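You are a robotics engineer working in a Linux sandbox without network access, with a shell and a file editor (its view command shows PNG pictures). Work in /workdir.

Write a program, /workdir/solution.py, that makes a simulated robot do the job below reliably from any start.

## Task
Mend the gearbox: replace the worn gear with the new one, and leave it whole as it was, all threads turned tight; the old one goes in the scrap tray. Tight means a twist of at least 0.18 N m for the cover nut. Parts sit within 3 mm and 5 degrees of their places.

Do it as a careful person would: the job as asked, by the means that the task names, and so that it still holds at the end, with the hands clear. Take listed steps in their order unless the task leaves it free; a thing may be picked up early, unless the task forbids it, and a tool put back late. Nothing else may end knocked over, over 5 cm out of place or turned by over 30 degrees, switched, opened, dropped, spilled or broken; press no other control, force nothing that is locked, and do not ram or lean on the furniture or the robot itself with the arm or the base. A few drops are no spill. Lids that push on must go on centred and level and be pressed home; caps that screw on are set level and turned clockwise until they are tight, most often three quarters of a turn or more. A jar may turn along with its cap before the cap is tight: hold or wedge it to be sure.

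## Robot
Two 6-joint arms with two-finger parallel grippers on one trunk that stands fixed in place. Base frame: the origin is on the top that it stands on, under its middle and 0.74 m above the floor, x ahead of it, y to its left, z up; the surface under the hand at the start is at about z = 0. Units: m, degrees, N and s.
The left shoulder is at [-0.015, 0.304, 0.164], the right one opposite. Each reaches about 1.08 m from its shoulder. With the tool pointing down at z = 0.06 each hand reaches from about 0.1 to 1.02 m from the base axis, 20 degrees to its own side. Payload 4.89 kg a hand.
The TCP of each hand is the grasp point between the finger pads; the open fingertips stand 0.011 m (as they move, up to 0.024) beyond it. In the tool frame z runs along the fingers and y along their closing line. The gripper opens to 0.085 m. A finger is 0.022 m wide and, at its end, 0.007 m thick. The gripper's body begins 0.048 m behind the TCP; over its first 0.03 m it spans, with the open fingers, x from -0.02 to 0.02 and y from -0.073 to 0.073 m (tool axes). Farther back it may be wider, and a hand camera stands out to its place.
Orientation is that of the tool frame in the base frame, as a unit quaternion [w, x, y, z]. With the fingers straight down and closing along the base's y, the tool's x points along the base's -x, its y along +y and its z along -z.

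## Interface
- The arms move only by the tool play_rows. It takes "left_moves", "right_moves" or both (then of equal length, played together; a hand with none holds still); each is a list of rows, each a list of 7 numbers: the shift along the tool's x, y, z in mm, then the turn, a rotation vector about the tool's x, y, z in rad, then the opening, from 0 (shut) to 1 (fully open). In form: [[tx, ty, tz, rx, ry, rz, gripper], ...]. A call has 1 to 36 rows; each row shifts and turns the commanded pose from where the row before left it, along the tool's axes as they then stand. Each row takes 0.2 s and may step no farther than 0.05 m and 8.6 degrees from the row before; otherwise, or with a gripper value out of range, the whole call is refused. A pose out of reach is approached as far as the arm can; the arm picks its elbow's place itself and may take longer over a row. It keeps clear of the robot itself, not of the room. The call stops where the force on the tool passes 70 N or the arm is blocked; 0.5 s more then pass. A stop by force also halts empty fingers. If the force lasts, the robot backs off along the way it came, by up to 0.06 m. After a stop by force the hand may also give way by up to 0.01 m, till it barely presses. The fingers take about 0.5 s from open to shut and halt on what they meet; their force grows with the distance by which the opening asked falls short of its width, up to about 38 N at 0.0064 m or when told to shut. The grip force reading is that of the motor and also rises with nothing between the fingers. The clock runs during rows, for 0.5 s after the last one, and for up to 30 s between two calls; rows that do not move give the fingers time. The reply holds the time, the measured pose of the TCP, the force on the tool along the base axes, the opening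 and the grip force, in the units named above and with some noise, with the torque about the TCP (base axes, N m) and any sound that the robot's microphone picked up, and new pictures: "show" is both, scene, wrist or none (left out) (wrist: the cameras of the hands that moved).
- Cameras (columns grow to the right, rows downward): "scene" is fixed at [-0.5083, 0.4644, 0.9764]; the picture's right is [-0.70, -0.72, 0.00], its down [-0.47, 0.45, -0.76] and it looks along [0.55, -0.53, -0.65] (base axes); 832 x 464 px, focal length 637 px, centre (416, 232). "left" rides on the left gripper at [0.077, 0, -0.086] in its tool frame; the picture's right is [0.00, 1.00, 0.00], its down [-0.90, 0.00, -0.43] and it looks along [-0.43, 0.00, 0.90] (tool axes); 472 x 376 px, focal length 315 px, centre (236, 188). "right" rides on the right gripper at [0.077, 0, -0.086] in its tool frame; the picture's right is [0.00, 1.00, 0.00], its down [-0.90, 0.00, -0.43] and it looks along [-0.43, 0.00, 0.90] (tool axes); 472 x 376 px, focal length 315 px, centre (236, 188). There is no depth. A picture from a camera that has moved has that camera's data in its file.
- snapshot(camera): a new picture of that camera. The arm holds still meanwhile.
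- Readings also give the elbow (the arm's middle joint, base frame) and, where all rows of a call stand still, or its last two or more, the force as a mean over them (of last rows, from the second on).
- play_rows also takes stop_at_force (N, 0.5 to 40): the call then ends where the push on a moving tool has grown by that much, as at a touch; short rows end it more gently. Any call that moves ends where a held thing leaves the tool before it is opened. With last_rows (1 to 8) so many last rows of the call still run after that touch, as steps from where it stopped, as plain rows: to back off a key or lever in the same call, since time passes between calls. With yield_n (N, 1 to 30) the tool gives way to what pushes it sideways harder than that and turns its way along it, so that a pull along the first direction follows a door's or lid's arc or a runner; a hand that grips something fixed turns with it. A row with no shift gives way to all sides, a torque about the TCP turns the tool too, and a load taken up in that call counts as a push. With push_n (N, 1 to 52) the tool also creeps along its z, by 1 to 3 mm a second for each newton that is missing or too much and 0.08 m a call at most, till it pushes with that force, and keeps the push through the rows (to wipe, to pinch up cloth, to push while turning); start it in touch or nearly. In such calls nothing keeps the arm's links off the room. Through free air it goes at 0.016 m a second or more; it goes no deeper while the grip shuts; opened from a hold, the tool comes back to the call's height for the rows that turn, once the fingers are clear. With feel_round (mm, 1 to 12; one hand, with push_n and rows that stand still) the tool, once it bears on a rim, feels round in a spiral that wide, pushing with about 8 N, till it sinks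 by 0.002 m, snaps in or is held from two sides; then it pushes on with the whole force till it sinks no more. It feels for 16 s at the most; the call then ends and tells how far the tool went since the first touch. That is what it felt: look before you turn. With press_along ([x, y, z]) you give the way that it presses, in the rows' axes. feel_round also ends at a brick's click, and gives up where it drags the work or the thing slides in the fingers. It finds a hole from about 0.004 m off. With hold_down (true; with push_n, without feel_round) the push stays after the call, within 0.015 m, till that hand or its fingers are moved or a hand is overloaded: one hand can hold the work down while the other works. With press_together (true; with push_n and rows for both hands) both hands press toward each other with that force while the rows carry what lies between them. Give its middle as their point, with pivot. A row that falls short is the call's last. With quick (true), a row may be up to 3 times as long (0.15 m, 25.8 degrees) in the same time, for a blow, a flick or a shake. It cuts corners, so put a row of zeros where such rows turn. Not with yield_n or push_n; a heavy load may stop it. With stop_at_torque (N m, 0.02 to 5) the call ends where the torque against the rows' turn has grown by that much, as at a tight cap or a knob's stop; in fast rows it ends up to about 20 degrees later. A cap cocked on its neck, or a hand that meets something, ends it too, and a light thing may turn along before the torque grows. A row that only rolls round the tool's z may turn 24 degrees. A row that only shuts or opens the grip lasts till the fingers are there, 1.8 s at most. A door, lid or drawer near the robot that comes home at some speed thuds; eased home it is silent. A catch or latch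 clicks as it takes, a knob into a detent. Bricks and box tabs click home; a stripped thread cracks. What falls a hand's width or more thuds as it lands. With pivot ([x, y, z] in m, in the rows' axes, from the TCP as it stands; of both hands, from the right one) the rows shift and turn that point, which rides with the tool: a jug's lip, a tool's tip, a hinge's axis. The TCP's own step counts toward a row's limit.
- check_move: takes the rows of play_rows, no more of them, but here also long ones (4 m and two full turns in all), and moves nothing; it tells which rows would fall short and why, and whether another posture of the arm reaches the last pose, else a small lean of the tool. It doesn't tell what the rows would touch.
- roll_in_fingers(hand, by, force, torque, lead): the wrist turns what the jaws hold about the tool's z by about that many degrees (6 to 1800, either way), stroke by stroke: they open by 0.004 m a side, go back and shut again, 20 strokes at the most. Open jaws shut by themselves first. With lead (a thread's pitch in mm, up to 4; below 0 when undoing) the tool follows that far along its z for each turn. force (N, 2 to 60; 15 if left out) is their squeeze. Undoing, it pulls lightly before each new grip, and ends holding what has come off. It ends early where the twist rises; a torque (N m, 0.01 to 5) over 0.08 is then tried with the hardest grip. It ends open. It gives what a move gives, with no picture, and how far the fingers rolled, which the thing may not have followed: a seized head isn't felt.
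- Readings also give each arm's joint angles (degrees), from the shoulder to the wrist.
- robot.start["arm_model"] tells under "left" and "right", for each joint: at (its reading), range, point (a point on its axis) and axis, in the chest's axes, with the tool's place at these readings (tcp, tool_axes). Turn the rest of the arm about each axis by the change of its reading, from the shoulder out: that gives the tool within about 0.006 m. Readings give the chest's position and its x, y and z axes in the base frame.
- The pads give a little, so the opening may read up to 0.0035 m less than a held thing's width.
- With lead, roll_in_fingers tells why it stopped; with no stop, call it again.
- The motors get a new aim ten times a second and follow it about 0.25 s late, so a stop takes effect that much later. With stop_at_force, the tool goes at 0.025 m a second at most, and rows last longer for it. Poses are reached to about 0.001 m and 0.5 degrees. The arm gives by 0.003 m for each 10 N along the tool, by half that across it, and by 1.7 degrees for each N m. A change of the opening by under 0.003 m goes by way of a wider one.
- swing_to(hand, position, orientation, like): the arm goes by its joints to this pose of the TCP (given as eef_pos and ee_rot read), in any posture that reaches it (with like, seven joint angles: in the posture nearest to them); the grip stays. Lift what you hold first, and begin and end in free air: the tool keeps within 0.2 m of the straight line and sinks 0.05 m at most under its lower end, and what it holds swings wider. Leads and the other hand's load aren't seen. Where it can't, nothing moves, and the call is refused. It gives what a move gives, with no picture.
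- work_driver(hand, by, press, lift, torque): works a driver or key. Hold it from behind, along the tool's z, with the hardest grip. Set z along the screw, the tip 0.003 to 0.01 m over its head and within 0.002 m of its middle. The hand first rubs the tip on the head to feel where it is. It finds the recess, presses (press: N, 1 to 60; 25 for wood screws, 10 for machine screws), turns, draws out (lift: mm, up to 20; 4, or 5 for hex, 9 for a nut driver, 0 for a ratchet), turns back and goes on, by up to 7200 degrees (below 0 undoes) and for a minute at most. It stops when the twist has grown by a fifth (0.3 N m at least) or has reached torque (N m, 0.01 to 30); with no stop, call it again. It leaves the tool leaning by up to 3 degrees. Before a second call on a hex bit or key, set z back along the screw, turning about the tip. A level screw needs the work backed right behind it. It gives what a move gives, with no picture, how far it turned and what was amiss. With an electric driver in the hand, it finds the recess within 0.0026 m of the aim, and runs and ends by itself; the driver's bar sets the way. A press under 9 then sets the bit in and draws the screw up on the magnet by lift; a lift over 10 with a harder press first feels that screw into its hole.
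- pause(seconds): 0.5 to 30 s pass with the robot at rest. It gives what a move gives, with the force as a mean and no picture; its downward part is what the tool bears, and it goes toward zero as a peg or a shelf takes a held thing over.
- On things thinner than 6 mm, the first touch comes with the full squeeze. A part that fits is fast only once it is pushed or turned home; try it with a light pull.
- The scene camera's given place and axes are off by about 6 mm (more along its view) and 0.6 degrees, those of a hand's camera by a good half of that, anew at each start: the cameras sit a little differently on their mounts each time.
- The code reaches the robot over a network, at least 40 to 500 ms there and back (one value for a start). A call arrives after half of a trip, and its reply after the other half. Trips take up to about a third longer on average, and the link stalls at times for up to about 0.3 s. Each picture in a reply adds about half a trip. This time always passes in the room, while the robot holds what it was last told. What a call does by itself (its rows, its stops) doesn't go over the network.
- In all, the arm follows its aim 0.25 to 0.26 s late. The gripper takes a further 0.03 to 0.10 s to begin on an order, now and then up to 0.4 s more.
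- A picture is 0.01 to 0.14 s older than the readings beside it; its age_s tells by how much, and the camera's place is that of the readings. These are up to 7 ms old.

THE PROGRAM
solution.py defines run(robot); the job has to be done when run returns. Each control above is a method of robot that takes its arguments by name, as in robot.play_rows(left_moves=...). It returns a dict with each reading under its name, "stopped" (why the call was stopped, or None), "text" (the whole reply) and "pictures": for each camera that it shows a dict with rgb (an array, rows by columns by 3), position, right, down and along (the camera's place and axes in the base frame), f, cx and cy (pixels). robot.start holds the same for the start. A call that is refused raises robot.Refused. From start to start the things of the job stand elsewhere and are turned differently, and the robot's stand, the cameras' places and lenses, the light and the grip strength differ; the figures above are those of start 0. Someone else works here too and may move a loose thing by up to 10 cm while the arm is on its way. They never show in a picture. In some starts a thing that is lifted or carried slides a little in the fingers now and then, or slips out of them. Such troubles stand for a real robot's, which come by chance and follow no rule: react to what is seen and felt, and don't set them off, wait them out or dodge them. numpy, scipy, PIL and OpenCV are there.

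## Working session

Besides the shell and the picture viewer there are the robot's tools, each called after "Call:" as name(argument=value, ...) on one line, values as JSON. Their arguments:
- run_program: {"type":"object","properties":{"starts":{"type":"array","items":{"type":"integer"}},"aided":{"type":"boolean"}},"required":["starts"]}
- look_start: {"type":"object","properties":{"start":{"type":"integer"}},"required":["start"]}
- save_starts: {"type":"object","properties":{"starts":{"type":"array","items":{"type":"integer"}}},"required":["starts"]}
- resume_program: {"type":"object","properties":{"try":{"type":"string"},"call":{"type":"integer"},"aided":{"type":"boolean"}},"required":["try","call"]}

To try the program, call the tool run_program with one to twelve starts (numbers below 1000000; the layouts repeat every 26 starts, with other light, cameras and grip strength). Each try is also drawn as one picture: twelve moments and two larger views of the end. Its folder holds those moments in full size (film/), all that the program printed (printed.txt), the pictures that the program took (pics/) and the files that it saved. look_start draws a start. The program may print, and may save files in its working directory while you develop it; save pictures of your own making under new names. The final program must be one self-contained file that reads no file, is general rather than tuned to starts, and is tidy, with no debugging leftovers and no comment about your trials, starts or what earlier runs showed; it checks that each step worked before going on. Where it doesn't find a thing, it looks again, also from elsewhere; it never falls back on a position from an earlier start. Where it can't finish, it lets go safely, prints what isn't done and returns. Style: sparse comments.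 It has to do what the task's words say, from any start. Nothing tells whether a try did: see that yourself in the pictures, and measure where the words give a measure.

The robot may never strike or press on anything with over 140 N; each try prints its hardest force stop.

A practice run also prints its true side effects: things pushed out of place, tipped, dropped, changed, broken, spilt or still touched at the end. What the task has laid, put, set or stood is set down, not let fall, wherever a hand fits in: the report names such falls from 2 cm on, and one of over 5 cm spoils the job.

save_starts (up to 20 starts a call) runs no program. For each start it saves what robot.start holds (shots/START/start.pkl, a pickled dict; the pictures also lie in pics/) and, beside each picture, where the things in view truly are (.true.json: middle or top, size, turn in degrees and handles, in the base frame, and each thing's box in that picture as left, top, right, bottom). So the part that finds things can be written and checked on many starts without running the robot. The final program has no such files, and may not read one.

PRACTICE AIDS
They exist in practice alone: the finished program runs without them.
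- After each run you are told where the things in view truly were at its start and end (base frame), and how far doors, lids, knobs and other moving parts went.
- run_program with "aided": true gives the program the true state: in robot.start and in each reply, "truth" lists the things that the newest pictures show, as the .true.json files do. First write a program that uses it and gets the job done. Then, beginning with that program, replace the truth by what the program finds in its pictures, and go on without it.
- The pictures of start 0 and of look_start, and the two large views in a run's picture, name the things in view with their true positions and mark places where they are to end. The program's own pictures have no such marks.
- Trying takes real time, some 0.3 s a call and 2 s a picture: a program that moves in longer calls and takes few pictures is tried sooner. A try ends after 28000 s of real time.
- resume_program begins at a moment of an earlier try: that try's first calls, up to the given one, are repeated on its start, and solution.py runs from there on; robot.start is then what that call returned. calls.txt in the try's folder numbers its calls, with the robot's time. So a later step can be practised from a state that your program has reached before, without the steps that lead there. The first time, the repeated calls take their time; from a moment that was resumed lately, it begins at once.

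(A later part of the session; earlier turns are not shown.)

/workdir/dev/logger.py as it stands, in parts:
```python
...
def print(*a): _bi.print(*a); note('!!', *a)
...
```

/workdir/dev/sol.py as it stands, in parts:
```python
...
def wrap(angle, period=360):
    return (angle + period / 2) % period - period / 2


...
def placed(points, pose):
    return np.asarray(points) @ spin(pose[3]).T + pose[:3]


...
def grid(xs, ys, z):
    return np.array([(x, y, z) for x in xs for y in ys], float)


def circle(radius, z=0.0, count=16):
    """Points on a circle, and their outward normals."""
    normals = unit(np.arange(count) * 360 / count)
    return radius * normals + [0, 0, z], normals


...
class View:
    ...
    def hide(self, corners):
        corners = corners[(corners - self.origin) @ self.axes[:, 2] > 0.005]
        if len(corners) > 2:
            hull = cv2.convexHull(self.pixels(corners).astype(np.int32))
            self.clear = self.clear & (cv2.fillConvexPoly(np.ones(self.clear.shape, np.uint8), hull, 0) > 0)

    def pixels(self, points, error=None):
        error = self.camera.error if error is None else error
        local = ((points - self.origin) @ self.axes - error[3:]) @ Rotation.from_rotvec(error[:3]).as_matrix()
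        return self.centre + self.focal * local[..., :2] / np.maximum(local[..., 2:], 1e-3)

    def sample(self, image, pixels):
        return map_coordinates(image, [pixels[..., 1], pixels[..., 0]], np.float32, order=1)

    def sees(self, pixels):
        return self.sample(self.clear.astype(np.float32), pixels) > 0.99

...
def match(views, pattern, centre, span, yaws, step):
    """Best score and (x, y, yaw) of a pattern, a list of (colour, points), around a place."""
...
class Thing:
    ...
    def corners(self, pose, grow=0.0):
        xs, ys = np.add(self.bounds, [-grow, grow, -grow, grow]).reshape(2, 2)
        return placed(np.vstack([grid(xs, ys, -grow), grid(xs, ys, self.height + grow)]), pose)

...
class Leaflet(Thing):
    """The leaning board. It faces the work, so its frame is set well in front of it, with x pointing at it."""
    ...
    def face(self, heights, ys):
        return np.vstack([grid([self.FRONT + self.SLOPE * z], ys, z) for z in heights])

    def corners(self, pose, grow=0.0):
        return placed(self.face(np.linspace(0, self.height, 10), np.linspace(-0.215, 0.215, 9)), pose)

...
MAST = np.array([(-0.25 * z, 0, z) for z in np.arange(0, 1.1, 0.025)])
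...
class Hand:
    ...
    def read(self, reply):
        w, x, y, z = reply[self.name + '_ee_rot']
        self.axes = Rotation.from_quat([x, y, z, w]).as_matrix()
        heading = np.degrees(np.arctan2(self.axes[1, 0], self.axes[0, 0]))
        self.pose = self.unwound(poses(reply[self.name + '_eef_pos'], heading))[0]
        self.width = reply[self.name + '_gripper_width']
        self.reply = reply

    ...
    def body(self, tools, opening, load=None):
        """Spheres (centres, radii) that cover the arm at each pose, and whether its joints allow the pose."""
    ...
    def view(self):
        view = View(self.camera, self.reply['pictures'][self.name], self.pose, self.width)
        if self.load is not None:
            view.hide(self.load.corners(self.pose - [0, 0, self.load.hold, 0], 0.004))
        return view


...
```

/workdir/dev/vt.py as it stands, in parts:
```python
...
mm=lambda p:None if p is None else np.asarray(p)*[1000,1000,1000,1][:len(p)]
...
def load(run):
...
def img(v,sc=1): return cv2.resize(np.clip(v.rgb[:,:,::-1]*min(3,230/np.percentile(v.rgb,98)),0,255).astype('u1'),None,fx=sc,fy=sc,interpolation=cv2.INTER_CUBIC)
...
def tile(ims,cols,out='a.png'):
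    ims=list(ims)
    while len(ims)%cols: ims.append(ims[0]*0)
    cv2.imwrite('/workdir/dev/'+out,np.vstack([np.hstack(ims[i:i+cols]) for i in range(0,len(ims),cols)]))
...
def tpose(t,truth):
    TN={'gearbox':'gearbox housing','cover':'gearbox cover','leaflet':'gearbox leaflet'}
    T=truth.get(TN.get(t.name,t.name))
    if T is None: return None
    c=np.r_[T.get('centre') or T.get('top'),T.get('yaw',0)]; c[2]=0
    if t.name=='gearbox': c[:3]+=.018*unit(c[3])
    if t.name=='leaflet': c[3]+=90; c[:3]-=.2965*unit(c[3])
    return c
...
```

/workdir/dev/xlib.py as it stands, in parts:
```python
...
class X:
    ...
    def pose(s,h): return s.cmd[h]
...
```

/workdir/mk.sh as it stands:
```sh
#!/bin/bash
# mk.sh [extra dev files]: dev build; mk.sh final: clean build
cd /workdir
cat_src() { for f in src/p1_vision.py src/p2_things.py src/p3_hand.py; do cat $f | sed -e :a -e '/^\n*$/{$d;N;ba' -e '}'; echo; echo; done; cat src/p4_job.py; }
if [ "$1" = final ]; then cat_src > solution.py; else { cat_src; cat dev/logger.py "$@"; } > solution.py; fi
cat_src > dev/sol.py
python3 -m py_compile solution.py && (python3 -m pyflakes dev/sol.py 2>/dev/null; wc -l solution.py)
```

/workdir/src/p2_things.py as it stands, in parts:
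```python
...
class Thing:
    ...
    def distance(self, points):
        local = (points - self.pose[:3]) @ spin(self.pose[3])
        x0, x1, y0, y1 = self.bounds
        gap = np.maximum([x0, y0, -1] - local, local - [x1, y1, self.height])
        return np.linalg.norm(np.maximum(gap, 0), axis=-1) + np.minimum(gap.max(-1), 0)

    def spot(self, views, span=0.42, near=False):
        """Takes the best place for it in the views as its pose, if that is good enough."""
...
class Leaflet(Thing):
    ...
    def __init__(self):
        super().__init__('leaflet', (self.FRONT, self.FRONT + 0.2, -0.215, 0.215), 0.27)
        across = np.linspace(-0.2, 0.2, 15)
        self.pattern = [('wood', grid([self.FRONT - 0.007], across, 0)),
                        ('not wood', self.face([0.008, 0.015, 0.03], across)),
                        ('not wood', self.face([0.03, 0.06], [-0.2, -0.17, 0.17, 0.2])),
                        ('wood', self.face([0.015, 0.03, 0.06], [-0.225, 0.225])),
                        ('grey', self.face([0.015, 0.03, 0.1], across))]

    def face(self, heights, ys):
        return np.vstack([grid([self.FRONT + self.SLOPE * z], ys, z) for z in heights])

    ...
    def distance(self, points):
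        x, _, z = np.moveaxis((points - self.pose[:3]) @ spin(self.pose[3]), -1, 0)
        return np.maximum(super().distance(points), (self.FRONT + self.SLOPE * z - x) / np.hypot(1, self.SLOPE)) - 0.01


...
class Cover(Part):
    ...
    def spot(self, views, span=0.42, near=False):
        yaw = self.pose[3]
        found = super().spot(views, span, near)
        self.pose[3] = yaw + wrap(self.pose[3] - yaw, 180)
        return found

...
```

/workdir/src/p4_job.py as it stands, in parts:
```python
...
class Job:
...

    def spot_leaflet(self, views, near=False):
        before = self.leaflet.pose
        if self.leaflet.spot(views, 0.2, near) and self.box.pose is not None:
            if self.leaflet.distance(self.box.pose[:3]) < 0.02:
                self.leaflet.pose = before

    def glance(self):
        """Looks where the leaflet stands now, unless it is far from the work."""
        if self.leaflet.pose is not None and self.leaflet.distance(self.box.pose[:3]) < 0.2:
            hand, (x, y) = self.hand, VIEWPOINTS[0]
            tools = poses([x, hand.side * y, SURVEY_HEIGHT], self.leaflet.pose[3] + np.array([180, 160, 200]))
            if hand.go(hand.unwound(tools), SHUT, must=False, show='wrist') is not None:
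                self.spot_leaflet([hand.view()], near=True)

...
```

```bash
cd /workdir; cat dev/logger.py dev/vt.py; ls runs/018_start58 runs/018_start58/pics
```

```text
# ---- dev only
import pickle as _pk, time as _tm, traceback as _tb, builtins as _bi
np.set_printoptions(precision=1, suppress=True, linewidth=200)
LOG = dict(views=[], truth={}, states=[])
_out = open('trace.txt', 'w', buffering=1)
def note(*a): _bi.print(*a, file=_out)
def print(*a): _bi.print(*a); note('!!', *a)
mm = lambda p: None if p is None else np.asarray(p) * [1000, 1000, 1000, 1][:len(p)]
class Proxy:
    def __init__(s, r): s.r = r; s.start = r.start; s.Refused = r.Refused; s.n = 0; s.clock = 0; s.see(r.start)
    def see(s, L):
        for t in L.get('truth') or []: LOG['truth'][t['name']] = t
    def check_move(s, **k):
        L = s.r.check_move(**k); s.n += 1
        if 'fall short' in L['text']: note('   #%d check' % s.n, L['text'][:200])
        return L
    def play_rows(s, **k):
        L = s.r.play_rows(**k); s.n += 1; s.see(L); s.clock = L['clock']
        h = 'left' if 'left_moves' in k else 'right'; q = L[h + '_ee_rot']; R = Rotation.from_quat(q[1:] + q[:1]).as_matrix()
        ex = ' | '.join(l for l in L['text'].split('\n') if l and not l.startswith(('clock', 'left_', 'right_', 'chest', 'left joints', 'right joints', 'head pan')) and 'truth' not in l[:10])
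        note('   #%d %.0fs %s r%d' % (s.n, L['clock'], h[0], len(k[h + '_moves'])), ','.join('%s=%s' % (a[:7], b) for a, b in k.items() if 'moves' not in a), mm(L[h + '_eef_pos']), 'az%.1f' % np.degrees(np.arctan2(R[1, 0], R[0, 0])), 't%.1f' % np.degrees(np.arccos(min(1, -R[2, 2]))),
             'F', L.get(h + '_mean force') or L[h + '_force'], 'T', L[h + '_ft_torque'][2], 'w%.1f' % (L[h + '_gripper_width'] * 1000), ex[:150])
        if 'leant' in ex or 'blocked' in ex: print('LEAN', s.n, ex[:120])
        return L
def _wrap(cls, name, after=None):
    f = getattr(cls, name)
    def g(self, *a, **k):
        if after is None: note(name, *[getattr(x, 'name', '') for x in a])
        r = f(self, *a, **k)
        if after: after(self, r, *a)
        return r
    setattr(cls, name, g)
TN = {'gearbox': 'gearbox housing', 'cover': 'gearbox cover', 'leaflet': 'gearbox leaflet', 'idler': 'idler gear'}
def tpose(t):
    T = LOG['truth'].get(TN.get(t.name, t.name)) or next((v for k, v in LOG['truth'].items() if t.name in k), None)
    if T is None: return None
    c = np.r_[T.get('centre') or T.get('top'), T.get('yaw', 0)]
    if t.name == 'gearbox': c[:3] += .018 * unit(c[3])
    if t.name == 'leaflet': c[3] += 90; c[:3] -= .2965 * unit(c[3])
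    return c
def _seen(kind):
    def f(t, r, *a):
        T = tpose(t); note('  >', kind, t.name, r, mm(t.pose), *(['err', mm(t.pose - T)[[0, 1]], '%.1f' % wrap(t.pose[3] - T[3])] if T is not None and t.pose is not None else []))
    return f
for _n in ('use', 'survey', 'calibrate', 'locate', 'approach', 'grasp', 'lift', 'unscrew', 'park', 'set_down', 'insert', 'start_thread', 'recover'):
    if hasattr(Job, _n): _wrap(Job, _n)
for _c in (Nut, Cover, Gear): _wrap(_c, 'in_seat', lambda t, r, *a: note('  > in_seat', t.name, r))
_wrap(Thing, 'spot', _seen('spot'))
for _c in (Thing, Gear, Tray): _wrap(_c, 'measure', _seen('measure'))
def _v(h, v):
    P = h.reply['pictures'][h.name]
    LOG['views'].append(dict(n=h.robot.n, hand=h.name, pic={**P, 'rgb': None}, png=cv2.imencode('.png', P['rgb'])[1], tool=h.pose, w=h.width, load=h.load and h.load.name, err=h.camera.error.copy(), wood=h.camera.wood, truth=h.reply.get('truth')))
_wrap(Hand, 'view', _v)
def _held(h, v):
    T = h.load and next((t for t in h.reply.get('truth') or [] if t['name'] == TN.get(h.load.name, h.load.name)), None)
    if T: note('  > held', h.load.name, mm(spin(h.pose[3]).T @ (np.array(T['centre']) - h.pose[:3]) + [0, 0, h.load.hold - h.load.height / 2]), 'tilt', T['tilt'], 'model', mm(h.load_offset[:2]))
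_wrap(Hand, 'view', _held)
_m, _fo, _ft = match, fit_outline, fit_teeth
def match(*a):
    r = _m(*a); note('    match %.2f' % r[0]); return r
def fit_outline(views, *a, **k):
    r = _fo(views, *a, **k); note('    outline %.2f' % r[1], *(['CAL', np.degrees(views[0].camera.error[:3]).round(2).tolist(), views[0].camera.error[3:] * 1000] if k else [])); return r
def fit_teeth(*a):
    r = _ft(*a); note('    teeth %.2f' % r[1], mm(r[0])); return r
_att = Job.attempt
def _attempt(self, step, *a):
    rb = self.hand.robot
    for h in self.hands: h.robot = None; h.reply = {k: v for k, v in h.reply.items() if k != 'pictures'}
    LOG['states'].append((rb.n, step.__name__, [x.name for x in a], _dump(self)))
    for h in self.hands: h.robot = rb
    note('== STEP', step.__name__, *[x.name for x in a], 'after call', rb.n, 'clock', rb.clock)
    return _att(self, step, *a)
Job.attempt = _attempt
def _dump(j):
    return dict(order=[h.name for h in j.hands], bare=None if j.bare is None else j.bare.copy(), undone=j.undone,
                cams={h.name: copy.deepcopy(vars(h.camera)) for h in j.hands}, opening={h.name: (h.opening, h.span, h.resting) for h in j.hands},
                things={t.name: (None if t.pose is None else t.pose.copy(), getattr(t, 'seated', None)) for t in (j.leaflet, j.box, j.scrap, *j.parts)})
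def main(job): job.run()
def run(robot):
    rb = Proxy(robot); t0 = _tm.process_time()
    try: main(Job(rb))
    except Exception: print(_tb.format_exc()[-900:])
    print('clock', rb.clock, 'calls', rb.n, 'cpu %.0f' % (_tm.process_time() - t0))
    LOG['start'] = {k: v for k, v in robot.start.items() if k != 'pictures'}
    _pk.dump(LOG, open('log.pkl', 'wb'))
import sys,pickle,time,numpy as np,cv2,types
exec(open('/workdir/dev/sol.py').read())
np.set_printoptions(precision=1,suppress=True,linewidth=220)
mm=lambda p:None if p is None else np.asarray(p)*[1000,1000,1000,1][:len(p)]
def load9(s):
    d=pickle.load(open(f'/workdir/runs/009_start{s}/log.pkl','rb')); C={'left':Camera(),'right':Camera()}; V=[]
    for e in d['log']:
        if e['hand']=='scene': continue
        v=View(C[e['hand']],e['pic'],np.r_[e['pos'],0],e['w']); v.tag=e['tag']; v.e=e; V.append(v)
    for c in C.values():
        vs=[v for v in V if v.camera is c]
        if vs: c.learn_wood(vs[:3])
    return d['truth'],V
def load(run):
    d=pickle.load(open(f'/workdir/runs/{run}/log.pkl','rb')); V=[]
    for e in d['views']:
        c=Camera(); c.error=e['err']; c.wood=e['wood']
        if c.wood is None: c.wood=next((x['wood'] for x in d['views'] if x['hand']==e['hand'] and x['wood'] is not None),None)
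        v=View(c,{**e['pic'],'rgb':cv2.imdecode(e['png'],1)},e['tool'],e['w']); v.e=e; v.n=e['n']; V.append(v)
    for h in ('left','right'):
        vs=[v for v in V if v.e['hand']==h]
        if vs and vs[0].camera.wood is None:
            vs[0].camera.learn_wood(vs[:4])
            for v in vs: v.camera.wood=vs[0].camera.wood
    return d,V
def img(v,sc=1): return cv2.resize(np.clip(v.rgb[:,:,::-1]*min(3,230/np.percentile(v.rgb,98)),0,255).astype('u1'),None,fx=sc,fy=sc,interpolation=cv2.INTER_CUBIC)
def draw(v,pts,col=(0,255,0),im=None,sc=2):
    if im is None: im=img(v,sc)
    for p in pts: cv2.circle(im,tuple(np.round(((np.clip(p,-1e3,1e3)+.5)*sc-.5)*16).astype(int)),12,col,-1,cv2.LINE_AA,4)
    return im
def tile(ims,cols,out='a.png'):
    ims=list(ims)
    while len(ims)%cols: ims.append(ims[0]*0)
    cv2.imwrite('/workdir/dev/'+out,np.vstack([np.hstack(ims[i:i+cols]) for i in range(0,len(ims),cols)]))
def job(s): return Job(types.SimpleNamespace(Refused=KeyError,start=pickle.load(open(f'/workdir/shots/{s%26}/start.pkl','rb'))))
def tpose(t,truth):
    TN={'gearbox':'gearbox housing','cover':'gearbox cover','leaflet':'gearbox leaflet'}
    T=truth.get(TN.get(t.name,t.name))
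    if T is None: return None
    c=np.r_[T.get('centre') or T.get('top'),T.get('yaw',0)]; c[2]=0
    if t.name=='gearbox': c[:3]+=.018*unit(c[3])
    if t.name=='leaflet': c[3]+=90; c[:3]-=.2965*unit(c[3])
    return c
def ortho(V,xs,ys,z=0):
    P=np.stack([*np.meshgrid(xs,ys,indexing='ij'),np.full((len(xs),len(ys)),z)],-1); tot=0;n=0
    for v in V:
        px=v.pixels(P); s=v.sees(px); tot=tot+s[...,None]*np.stack([v.sample(v.rgb[:,:,c],px) for c in(2,1,0)],-1); n=n+s
    im=tot/np.maximum(n,1)[...,None]; return np.clip(im*min(3,220/np.percentile(im,98)),0,255).astype('u1')
def restore(d,k,j=None,s=0):
    j=Job(types.SimpleNamespace(Refused=KeyError,start=d['start'])); st=d['states'][k][3]
    j.hands.sort(key=lambda h:st['order'].index(h.name)); j.bare=st['bare']; j.undone=st['undone']
    for h in j.hands: vars(h.camera).update(st['cams'][h.name])
    for t in (j.leaflet,j.box,j.scrap,*j.parts):
        t.pose,se=st['things'][t.name]
        if se is not None: t.seated=se
    return j
runs/018_start58:
calls.txt
film
film.png
log.pkl
pics
printed.txt
solution.py
trace.txt

runs/018_start58/pics:
000_left.json
000_left.png
000_right.json
000_right.png
000_scene.json
000_scene.png
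008_left.json
008_left.png
011_left.json
011_left.png
013_left.json
013_left.png
016_left.json
016_left.png
019_left.json
019_left.png
021_left.json
021_left.png
024_left.json
024_left.png
027_left.json
027_left.png
035_right.json
035_right.png
037_right.json
037_right.png
040_right.json
040_right.png
042_right.json
042_right.png
```

```bash
cd /workdir/dev; cat > t23.py <<'E'
from vt import *
d,V=load('018_start58')
tile([img(v) for v in V[:4]+V[8:12]],4)
print(d['truth']['gearbox leaflet'])
for v in V: print(v.n,v.e['hand'],mm(v.e['tool']),v.camera.wood.round(2).tolist())
E
python3 t23.py
```

```text
{'name': 'gearbox leaflet', 'centre': [-0.204, 0.006, 0.133], 'size': [0.42, 0.193, 0.265], 'yaw': 76.0, 'tilt': 0, 'foot_top_z': [0.0, 0.265]}
7 left [160.9 -58.9 380.4  -0. ] [0.1899999976158142, 0.30000001192092896, 4.769999980926514]
9 left [160.7 -61.6 382.1  90. ] [0.1899999976158142, 0.30000001192092896, 4.769999980926514]
11 left [159.6 -58.8 379.4 180. ] [0.1899999976158142, 0.30000001192092896, 4.769999980926514]
13 left [160.2 -61.1 379.  269.8] [0.1899999976158142, 0.30000001192092896, 4.769999980926514]
15 left [217.1  21.4 138.1 190.2] [0.1899999976158142, 0.30000001192092896, 4.769999980926514]
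17 left [226.9 -15.7 220.8 190.3] [0.1899999976158142, 0.30000001192092896, 4.769999980926514]
19 left [112.9 -36.  221.3   9.6] [0.1899999976158142, 0.30000001192092896, 4.769999980926514]
21 left [103.   -0.6 137.9  10.2] [0.1899999976158142, 0.30000001192092896, 4.769999980926514]
27 right [157.2  62.6 380.7  89.9] [0.1899999976158142, 0.28999999165534973, 4.809999942779541]
29 right [160.6  58.6 379.2 180.1] [0.1899999976158142, 0.28999999165534973, 4.809999942779541]
31 right [159.7  59.9 381.2 270. ] [0.1899999976158142, 0.28999999165534973, 4.809999942779541]
33 right [160.6  60.  380.6 360. ] [0.1899999976158142, 0.28999999165534973, 4.809999942779541]
```

View /workdir/dev/a.png

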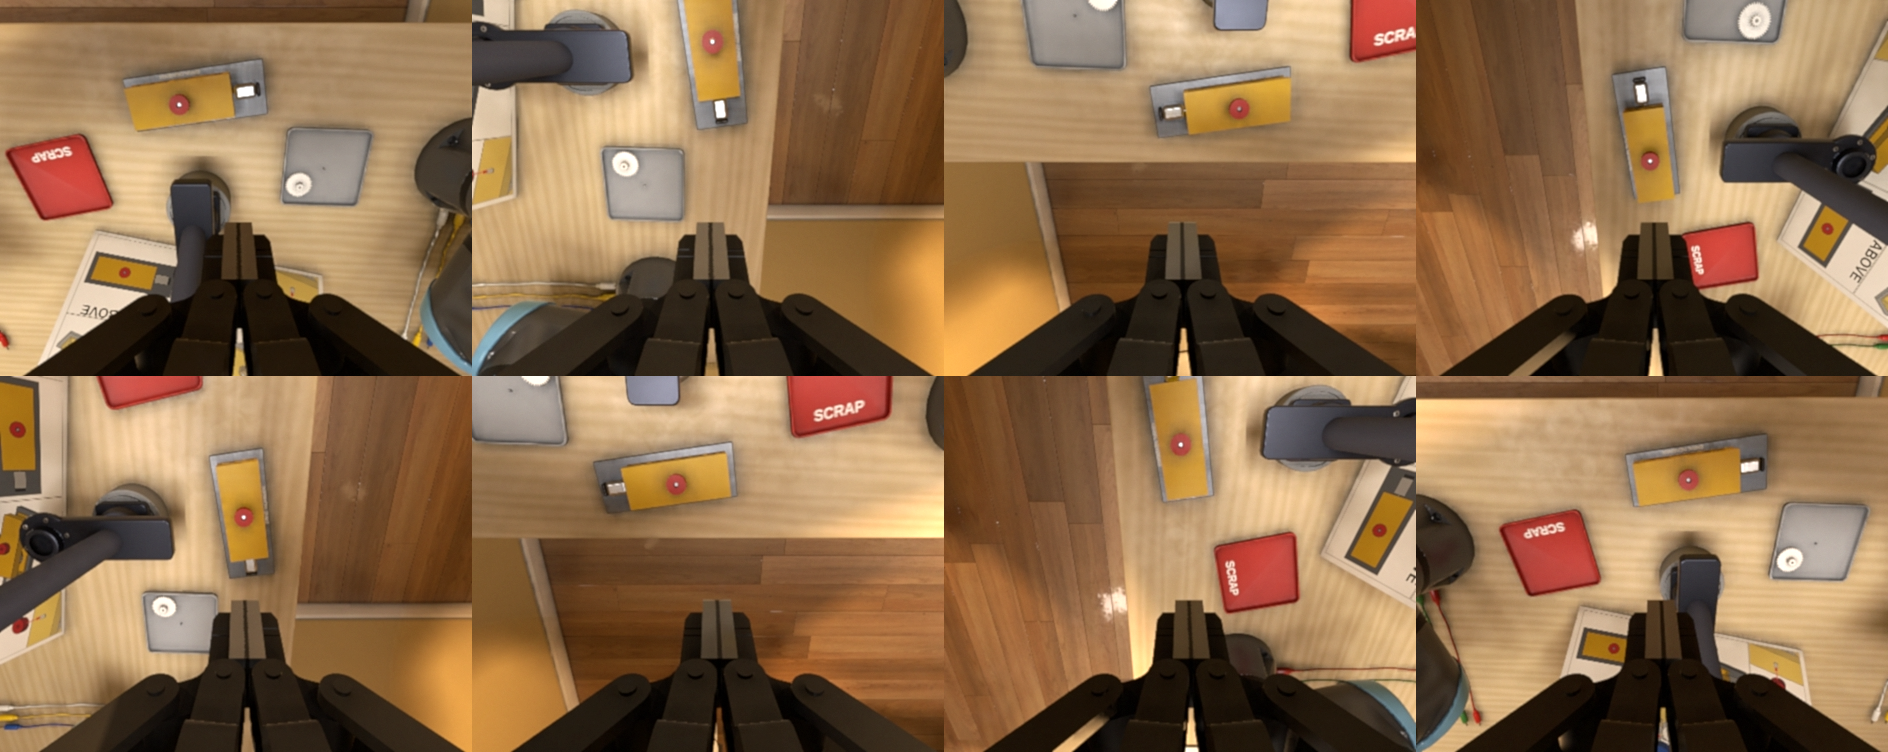

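View /workdir/runs/018_start58/pics/000_scene.png

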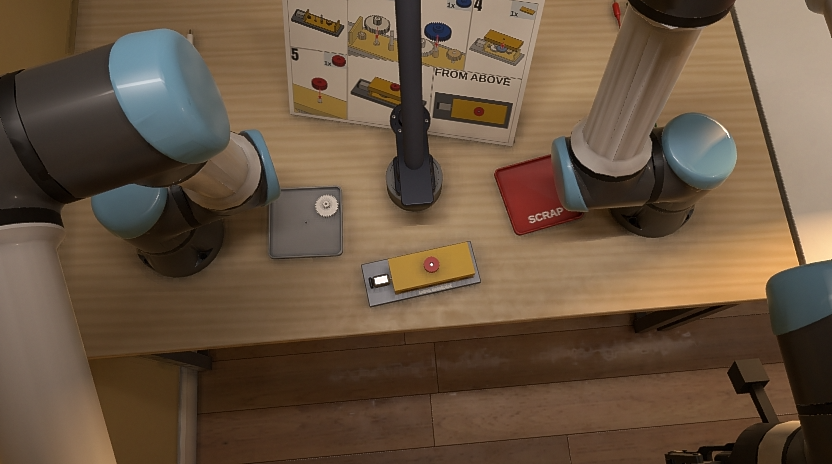

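```bash
cd /workdir/dev; cat t22.py; ls ../runs; cat > t24.py <<'E'
from vt import *
import glob,os
L=Leaflet(); ims=[]
for run in sorted(os.listdir('../runs')):
    if int(run[:3])<14 or not os.path.exists(f'../runs/{run}/log.pkl'): continue
    d,V=load(run); S=[v for v in V if v.e['tool'][2]>.3][:4]
    if len(S)<4 or 'gearbox leaflet' not in d['truth']: continue
    tr=next((t for v in V for t in (v.e['truth'] or []) if t['name']=='gearbox leaflet'),None)
    if tr is None: continue
    T=tpose(L,{'gearbox leaflet':tr})
    zs=np.linspace(.27,0,220); ys=np.linspace(.23,-.23,300)
    P=placed(L.face(zs,ys),T).reshape(220,300,3); tot=0;n=0
    for v in S:
        px=v.pixels(P); s=v.sees(px); tot=tot+s[...,None]*np.stack([v.sample(v.rgb[:,:,c],px) for c in(2,1,0)],-1); n=n+s
    im=tot/np.maximum(n,1)[...,None]; im=np.clip(im*min(3,220/max(np.percentile(im,98),1)),0,255).astype('u1')
    cv2.putText(im,run,(3,14),0,.45,(0,255,0)); ims.append(im)
tile(ims,5)
E
python3 t24.py
```

```text
from vt import *
import glob
L=pickle.load(open('layouts.pkl','rb'))
def scores(views,pattern,T):
    good=match(views,pattern,T,.03,T[3]+np.arange(-6,7,3),.004)[0]
    W=[]
    for v in views:
        v=copy.copy(v); v.hide(lf.corners(T)); W.append(v)
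    return good,match(W,pattern,(.15,0),.2,np.arange(0,360,6),.006)
lf=Leaflet()
for run in sorted(glob.glob('../runs/01[457]_*')):
    run=run.split('/')[-1]; s=int(run.split('start')[1]); d,V=load(run)
    T=tpose(lf,L[s%26]) 
    if T is None: T=tpose(lf,d['truth'])
    if T is None: print(run,'no truth'); continue
    S=[v for v in V if v.e['tool'][2]>.3][:4]
    g,b=scores(S,lf.pattern,T)
    one=[v for v in S if abs(wrap(v.heading-T[3]-180))<30]
    g1,b1=scores(one,lf.pattern,T) if one else (0,(0,0))
    print(run,'%.2f vs %.2f'%(g,b[0]),np.round(b[1],2),'| single %.2f vs %.2f'%(g1,b1[0]))
002_start1
004_start20
005_start20
006_start20
007_start20
008_start20
009_start10
009_start13
009_start2
009_start21
009_start7
009_start9
010_start20
011_start20
012_start20
013_start26
013_start33
013_start35
013_start41
014_start28
014_start32
014_start33
014_start35
014_start36
014_start42
014_start45
014_start47
015_start33
015_start46
016_start27
016_start33
016_start46
017_start27
017_start33
017_start46
017_start54
018_start54
018_start58
018_start62
018_start67
```

View /workdir/dev/a.png

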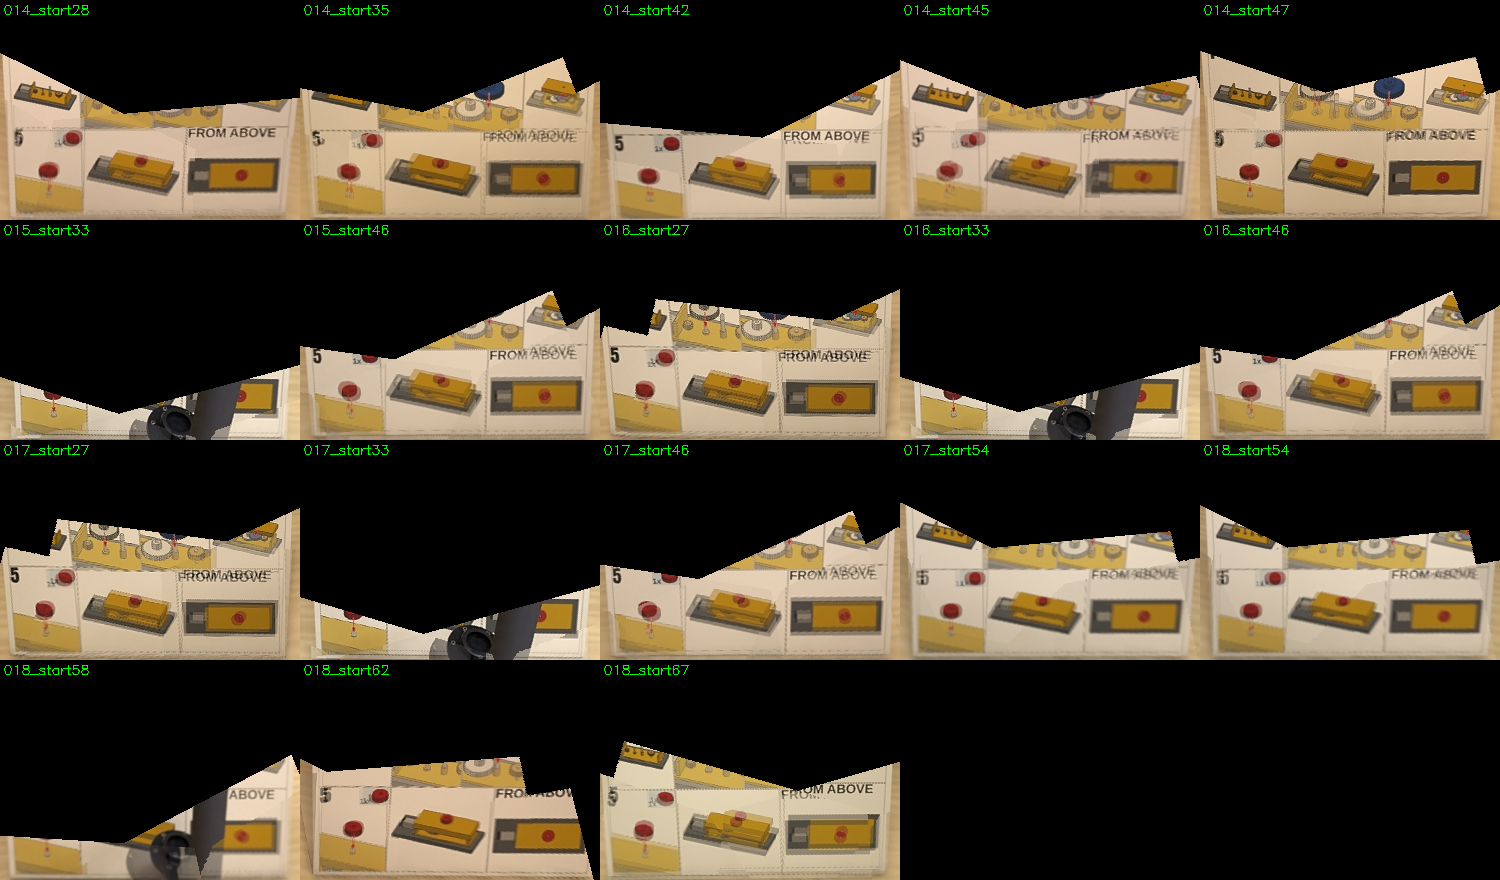

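```bash
cd /workdir/dev; cat > t25.py <<'E'
from vt import *
import os
from multiprocessing import Pool
LY=pickle.load(open('layouts.pkl','rb'))
lf=Leaflet(); across=np.linspace(-.2,.2,15); F=lf.FRONT
new=[('wood', grid([F-0.007], across, 0)),
     ('wood', lf.face([0.015,0.03,0.06],[-0.225,0.225])),
     ('grey', np.vstack([lf.face([0.008,0.02],np.linspace(-.2,.08,11)), lf.face([0.06],[.2,.115]),lf.face([.09],np.linspace(-.2,-.07,4))])),
     ('yellow', np.vstack([lf.face([0.018,0.026],[.19,.16,.13]),lf.face([.068],[.04,-.005]),lf.face([.048,.058],[-.11,-.165,-.178])]))]
def hide_mast(v):
    v=copy.copy(v)
    for c in MAST[:16]: v.hide(c+circle(.04)[0]) 
    return v
def scores(views,pattern,T):
    g=match(views,pattern,T,.03,T[3]+np.arange(-6,7,3),.004)
    W=[]
    for v in views:
        v=copy.copy(v); v.hide(lf.corners(T)); W.append(v)
    return g[0],mm(np.array(g[1])-T[[0,1,3]])/[1,1,1000],match(W,pattern,(.15,0),.2,np.arange(0,360,6),.006)[0]
def one(run):
    s=int(run.split('start')[1]); d,V=load(run); out=[]
    tr=next((t for v in V for t in (v.e['truth'] or []) if t['name']=='gearbox leaflet'),None)
    T=tpose(lf,{'gearbox leaflet':tr}) if tr else tpose(lf,LY[s%26])
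    if T is None: return run+' no truth'
    for h in ('left','right'):
        S=[v for v in V[:16] if v.e['tool'][2]>.3 and v.e['hand']==h][:4]
        if len(S)<3: continue
        a=scores(S,lf.pattern,T); b=scores(S,new,T); c=scores([hide_mast(v) for v in S],new,T)
        o=[v for v in S if abs(wrap(v.heading-T[3]-180))<30]; e=scores(o,new,T) if o else (0,0,0)
        out.append('%s %s old %.2f/%.2f new %.2f/%.2f mast %.2f/%.2f %s single %.2f/%.2f'%(run,h[0],a[0],a[2],b[0],b[2],c[0],c[2],b[1],e[0],e[2]))
    return '\n'.join(out)
runs=[r for r in sorted(os.listdir('../runs')) if r[:3] in('014','017','018')]
with Pool(4) as p: print('\n'.join(p.map(one,runs)))
E
nproc; time python3 t25.py
```

```text
2
014_start28 r old 0.81/0.65 new 0.90/0.53 mast 0.90/0.53 [4. 4. 0.] single 0.91/0.54
014_start32 no truth
014_start33 l old 0.71/0.58 new 0.81/0.47 mast 0.87/0.46 [0. 4. 0.] single 0.41/0.47
014_start35 r old 0.76/0.57 new 0.85/0.46 mast 0.85/0.46 [0. 0. 0.] single 0.86/0.52

014_start42 r old 0.82/0.59 new 0.91/0.53 mast 0.91/0.53 [0. 8. 0.] single 0.93/0.54
014_start45 r old 0.77/0.66 new 0.87/0.53 mast 0.87/0.53 [4. 0. 0.] single 0.89/0.54
014_start47 r old 0.71/0.60 new 0.83/0.52 mast 0.83/0.52 [4. 0. 0.] single 0.84/0.52
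017_start27 l old 0.77/0.47 new 0.87/0.49 mast 0.87/0.49 [4. 8. 0.] single 0.86/0.51
017_start27 r old 0.77/0.57 new 0.87/0.47 mast 0.87/0.47 [4. 0. 0.] single 0.87/0.46
017_start33 l old 0.71/0.57 new 0.77/0.46 mast 0.87/0.46 [0. 0. 0.] single 0.31/0.48
017_start33 r old 0.74/0.61 new 0.77/0.48 mast 0.84/0.48 [0. 0. 0.] single 0.33/0.49
017_start46 l old 0.82/0.54 new 0.90/0.53 mast 0.90/0.53 [ 4. 12.  0.] single 0.95/0.54
017_start46 r old 0.80/0.60 new 0.91/0.52 mast 0.91/0.52 [4. 0. 0.] single 0.91/0.53
017_start54 l old 0.84/0.54 new 0.96/0.47 mast 0.96/0.48 [4. 0. 0.] single 0.97/0.53
017_start54 r old 0.81/0.67 new 0.91/0.53 mast 0.91/0.53 [4. 0. 0.] single 0.90/0.55
018_start54 l old 0.85/0.54 new 0.96/0.48 mast 0.96/0.48 [4. 0. 0.] single 0.97/0.53
018_start54 r old 0.81/0.67 new 0.91/0.53 mast 0.91/0.53 [4. 0. 0.] single 0.90/0.55
018_start58 l old 0.76/0.62 new 0.83/0.47 mast 0.89/0.45 [0. 8. 0.] single 0.73/0.47
018_start58 r old 0.58/0.60 new 0.67/0.49 mast 0.63/0.45 [ -4. -12.   0.] single 0.36/0.49
018_start62 l old 0.84/0.64 new 0.96/0.47 mast 0.96/0.47 [ 0. -4.  0.] single 0.97/0.58
018_start62 r old 0.86/0.67 new 0.96/0.46 mast 0.96/0.46 [ 4. -4.  0.] single 0.68/0.53
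018_start67 l old 0.82/0.57 new 0.88/0.58 mast 0.88/0.58 [  4. -12.   3.] single 0.83/0.62
018_start67 r old 0.83/0.59 new 0.93/0.47 mast 0.93/0.47 [4. 0. 0.] single 0.93/0.54
real	1m34.095s
user	2m7.139s
sys	0m55.270s
```

```bash
cd /workdir; python3 - <<'E'
import re
p='src/p2_things.py'; s=open(p).read()
old=s[s.index("        across = np.linspace(-0.2, 0.2, 15)"):s.index("    def face(self")]
new='''        paper = [self.face([0.008, 0.02], np.linspace(-0.2, 0.08, 11)), self.face([0.06], [0.115, 0.2]),
                 self.face([0.09], np.linspace(-0.2, -0.07, 4))]
        drawings = [self.face([0.018, 0.026], [0.13, 0.16, 0.19]), self.face([0.068], [-0.005, 0.04]),
                    self.face([0.048, 0.058], [-0.178, -0.165, -0.11])]
        self.pattern = [('wood', grid([self.FRONT - 0.007], np.linspace(-0.2, 0.2, 15), 0)),
                        ('wood', self.face([0.015, 0.03, 0.06], [-0.225, 0.225])),
                        ('grey', np.vstack(paper)), ('yellow', np.vstack(drawings))]

'''
s=s.replace(old,new); open(p,'w').write(s)
p='src/p4_job.py'; s=open(p).read()
old=s[s.index("    def spot_leaflet("):s.index("    def glance(")]
new='''    def spot_leaflet(self, views):
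        """Notes the leaflet's place, unless that would be where the arm or the gearbox is."""
        hand, before = self.hand, self.leaflet.pose
        if self.leaflet.spot(views, 0.2, near=before is not None):
            taken = hand.body(hand.pose[None], hand.width)[0][0]
            if self.box.pose is not None:
                taken = np.vstack([taken, self.box.pose[:3]])
            if self.leaflet.distance(taken).min() < 0.02:
                self.leaflet.pose = before

'''
s=s.replace(old,new).replace("self.spot_leaflet([hand.view()], near=True)","self.spot_leaflet([hand.view()])")
open(p,'w').write(s)
E
./mk.sh; cat runs/018_start62/trace.txt | grep -v '^   #' | head -150
```

```text
1311 solution.py
== STEP get_ready after call 0 clock 0
use right
== STEP check_cameras after call 5 clock 7.4
use right
survey 
    match 0.86
  > spot leaflet True [ 166. -180.    0.   12.] err [-2.1  8.7] -1.0
    match 0.86
  > spot gearbox True [ 198. -124.    0.  320.] err [ 0.4 -0.2] 1.0
    match 0.72
  > spot scrap tray True [ 194. -304.    0.   66.] err [-1.  2.] 172.0
    match 0.94
  > spot new gear True [ 50. 164.   0.   0.] err [-2.  1.] -79.0
calibrate
    match 0.91
  > spot gearbox True [ 192. -120.    0.  320.] err [-5.6  3.8] 1.0
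    outline 0.94 CAL [-0.14, 0.33, -0.15] [-2.6 -2.2  6.2]
use left
survey 
    match 0.85
  > spot leaflet True [ 166. -168.    0.    9.] err [-2.1 20.7] -4.0
    match 0.91
  > spot gearbox True [ 198. -124.    0.  320.] err [ 0.4 -0.2] 1.0
    match 0.96
  > spot scrap tray True [ 194. -304.    0.   72.] err [-1.  2.] 178.0
    match 0.94
  > spot new gear True [ 54. 160.   0.   0.] err [ 2. -3.] -79.0
calibrate
    match 0.95
  > spot gearbox True [ 196. -122.    0.  320.] err [-1.6  1.8] 1.0
    outline 0.95 CAL [-0.45, 0.09, -0.06] [ 1.  -2.5 -3.8]
== STEP take_off cover nut after call 41 clock 77.0
approach cover nut 
    match 0.93
  > spot leaflet True [ 172. -190.    0.   12.] err [ 3.9 -1.3] -1.0
locate gearbox
    outline 1.00
  > measure gearbox True [ 197.4 -123.3    0.   318.9] err [-0.2  0.5] -0.1
grasp cover nut
unscrew
lift cover nut
park cover nut
set_down cover nut 
== STEP take_off cover after call 105 clock 194.4
approach cover 
    match 0.94
  > spot leaflet True [ 172. -188.    0.   12.] err [3.9 0.7] -1.0
locate gearbox
    outline 1.00
  > measure gearbox True [ 197.1 -122.9    0.   319.2] err [-0.5 -0. ] 0.2
grasp cover
lift cover
park cover
set_down cover 
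== STEP take_off idler after call 123 clock 228.2
approach idler 
    match 0.96
  > spot leaflet True [ 174. -176.    0.    9.] err [ 5.9 12.7] -4.0
locate gearbox
    outline 0.99
  > measure gearbox True [ 197.  -122.9    0.   319.2] err [-0.5 -0.1] 0.2
grasp idler
lift idler
park idler
set_down idler 
== STEP discard worn gear after call 141 clock 261.7
approach worn gear scrap tray
    match 0.95
  > spot leaflet True [ 174. -176.    0.    9.] err [ 5.9 12.7] -4.0
locate gearbox
    outline 1.00
  > measure gearbox True [ 197.3 -122.8    0.   319.1] err [-0.3  0. ] 0.1
grasp worn gear
lift worn gear
locate scrap tray
  > held worn gear [-0.6 -0.   0.1] tilt 0 model [-0.6  0. ]
    match 1.00
  > spot scrap tray True [ 196. -308.    0.   75.] err [ 1. -2.] -179.0
  > measure scrap tray True [ 196. -308.    0.   75.] err [ 1. -2.] -179.0
set_down worn gear 
locate scrap tray
    match 1.00
  > spot scrap tray True [ 196. -306.    0.   75.] err [1. 0.] -179.0
  > measure scrap tray True [ 196. -306.    0.   75.] err [1. 0.] -179.0
locate worn gear
    teeth 0.90 [ 196.4 -309.4   10. ]
  > measure worn gear True [ 196.4 -309.4    0.     0. ] err [ 0.4 -0.4] 30.0
    teeth 0.89 [ 196.5 -309.1   10. ]
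  > measure worn gear True [ 196.5 -309.1    0.     0. ] err [ 0.5 -0.1] 30.0
== STEP put_on new gear after call 168 clock 300.6
approach new gear gearbox
    match 0.94
  > spot leaflet True [ 172. -190.    0.   12.] err [ 3.9 -1.3] -1.0
use right
locate new gear
    teeth 0.87 [ 51.1 163.1  10. ]
  > measure new gear True [ 51.1 163.1   0.    0. ] err [-0.9  0.1] -79.0
grasp new gear
lift new gear
insert new gear
locate gearbox
  > held new gear [-0.6  0.1 -1.3] tilt 0 model [0.7 0. ]
    outline 0.94
  > measure gearbox True [ 196.9 -122.6    0.   319.2] err [-0.6  0.2] 0.2
locate gearbox
    outline 0.99
  > measure gearbox True [ 196.8 -123.     0.   319.3] err [-0.8 -0.2] 0.3
    teeth 0.97 [ 177.1 -105.8   27. ]
  > in_seat new gear True
== STEP put_on idler after call 197 clock 351.6
approach idler gearbox
    match 0.78
  > spot leaflet True [ 206. -294.    0.   24.] err [  37.9 -105.3] 11.0
locate idler
    teeth 0.97 [290.6 -80.9  10. ]
  > measure idler True [290.6 -80.9   0.    0. ] err [-0.4  0.1] 29.0
    teeth 0.97 [290.5 -80.7  10. ]
  > measure idler True [290.5 -80.7   0.    0. ] err [-0.5  0.3] 29.0
grasp idler
lift idler
insert idler
locate gearbox
  > held idler [-0.9  0.1 -0.1] tilt 0 model [0. 0.]
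    outline 1.00
  > measure gearbox True [ 197.4 -122.6    0.   319.3] err [-0.2  0.2] 0.3
locate gearbox
    outline 1.00
  > measure gearbox True [ 196.7 -122.8    0.   319.2] err [-0.9  0. ] 0.2
    teeth 0.96 [ 196.6 -123.    36. ]
  > in_seat idler True
== STEP put_on cover after call 225 clock 397.4
approach cover gearbox
    match 0.81
  > spot leaflet True [ 180. -216.    0.   18.] err [ 11.9 -27.3] 5.0
use left
locate cover
    outline 0.98
  > measure cover True [  52.9 -165.3    0.   330.1] err [-0.1 -0.3] 0.1
grasp cover
lift cover
insert cover
locate gearbox
  > held cover [-0.4  0.5 -0.3] tilt 0 model [0.1 0. ]
    outline 0.98
  > measure gearbox True [ 197.1 -123.     0.   319. ] err [-0.5 -0.2] -0.0
locate gearbox
    outline 1.00
  > measure gearbox True [ 197.3 -123.     0.   319.3] err [-0.3 -0.2] 0.3
    outline 1.00
  > in_seat cover True
```

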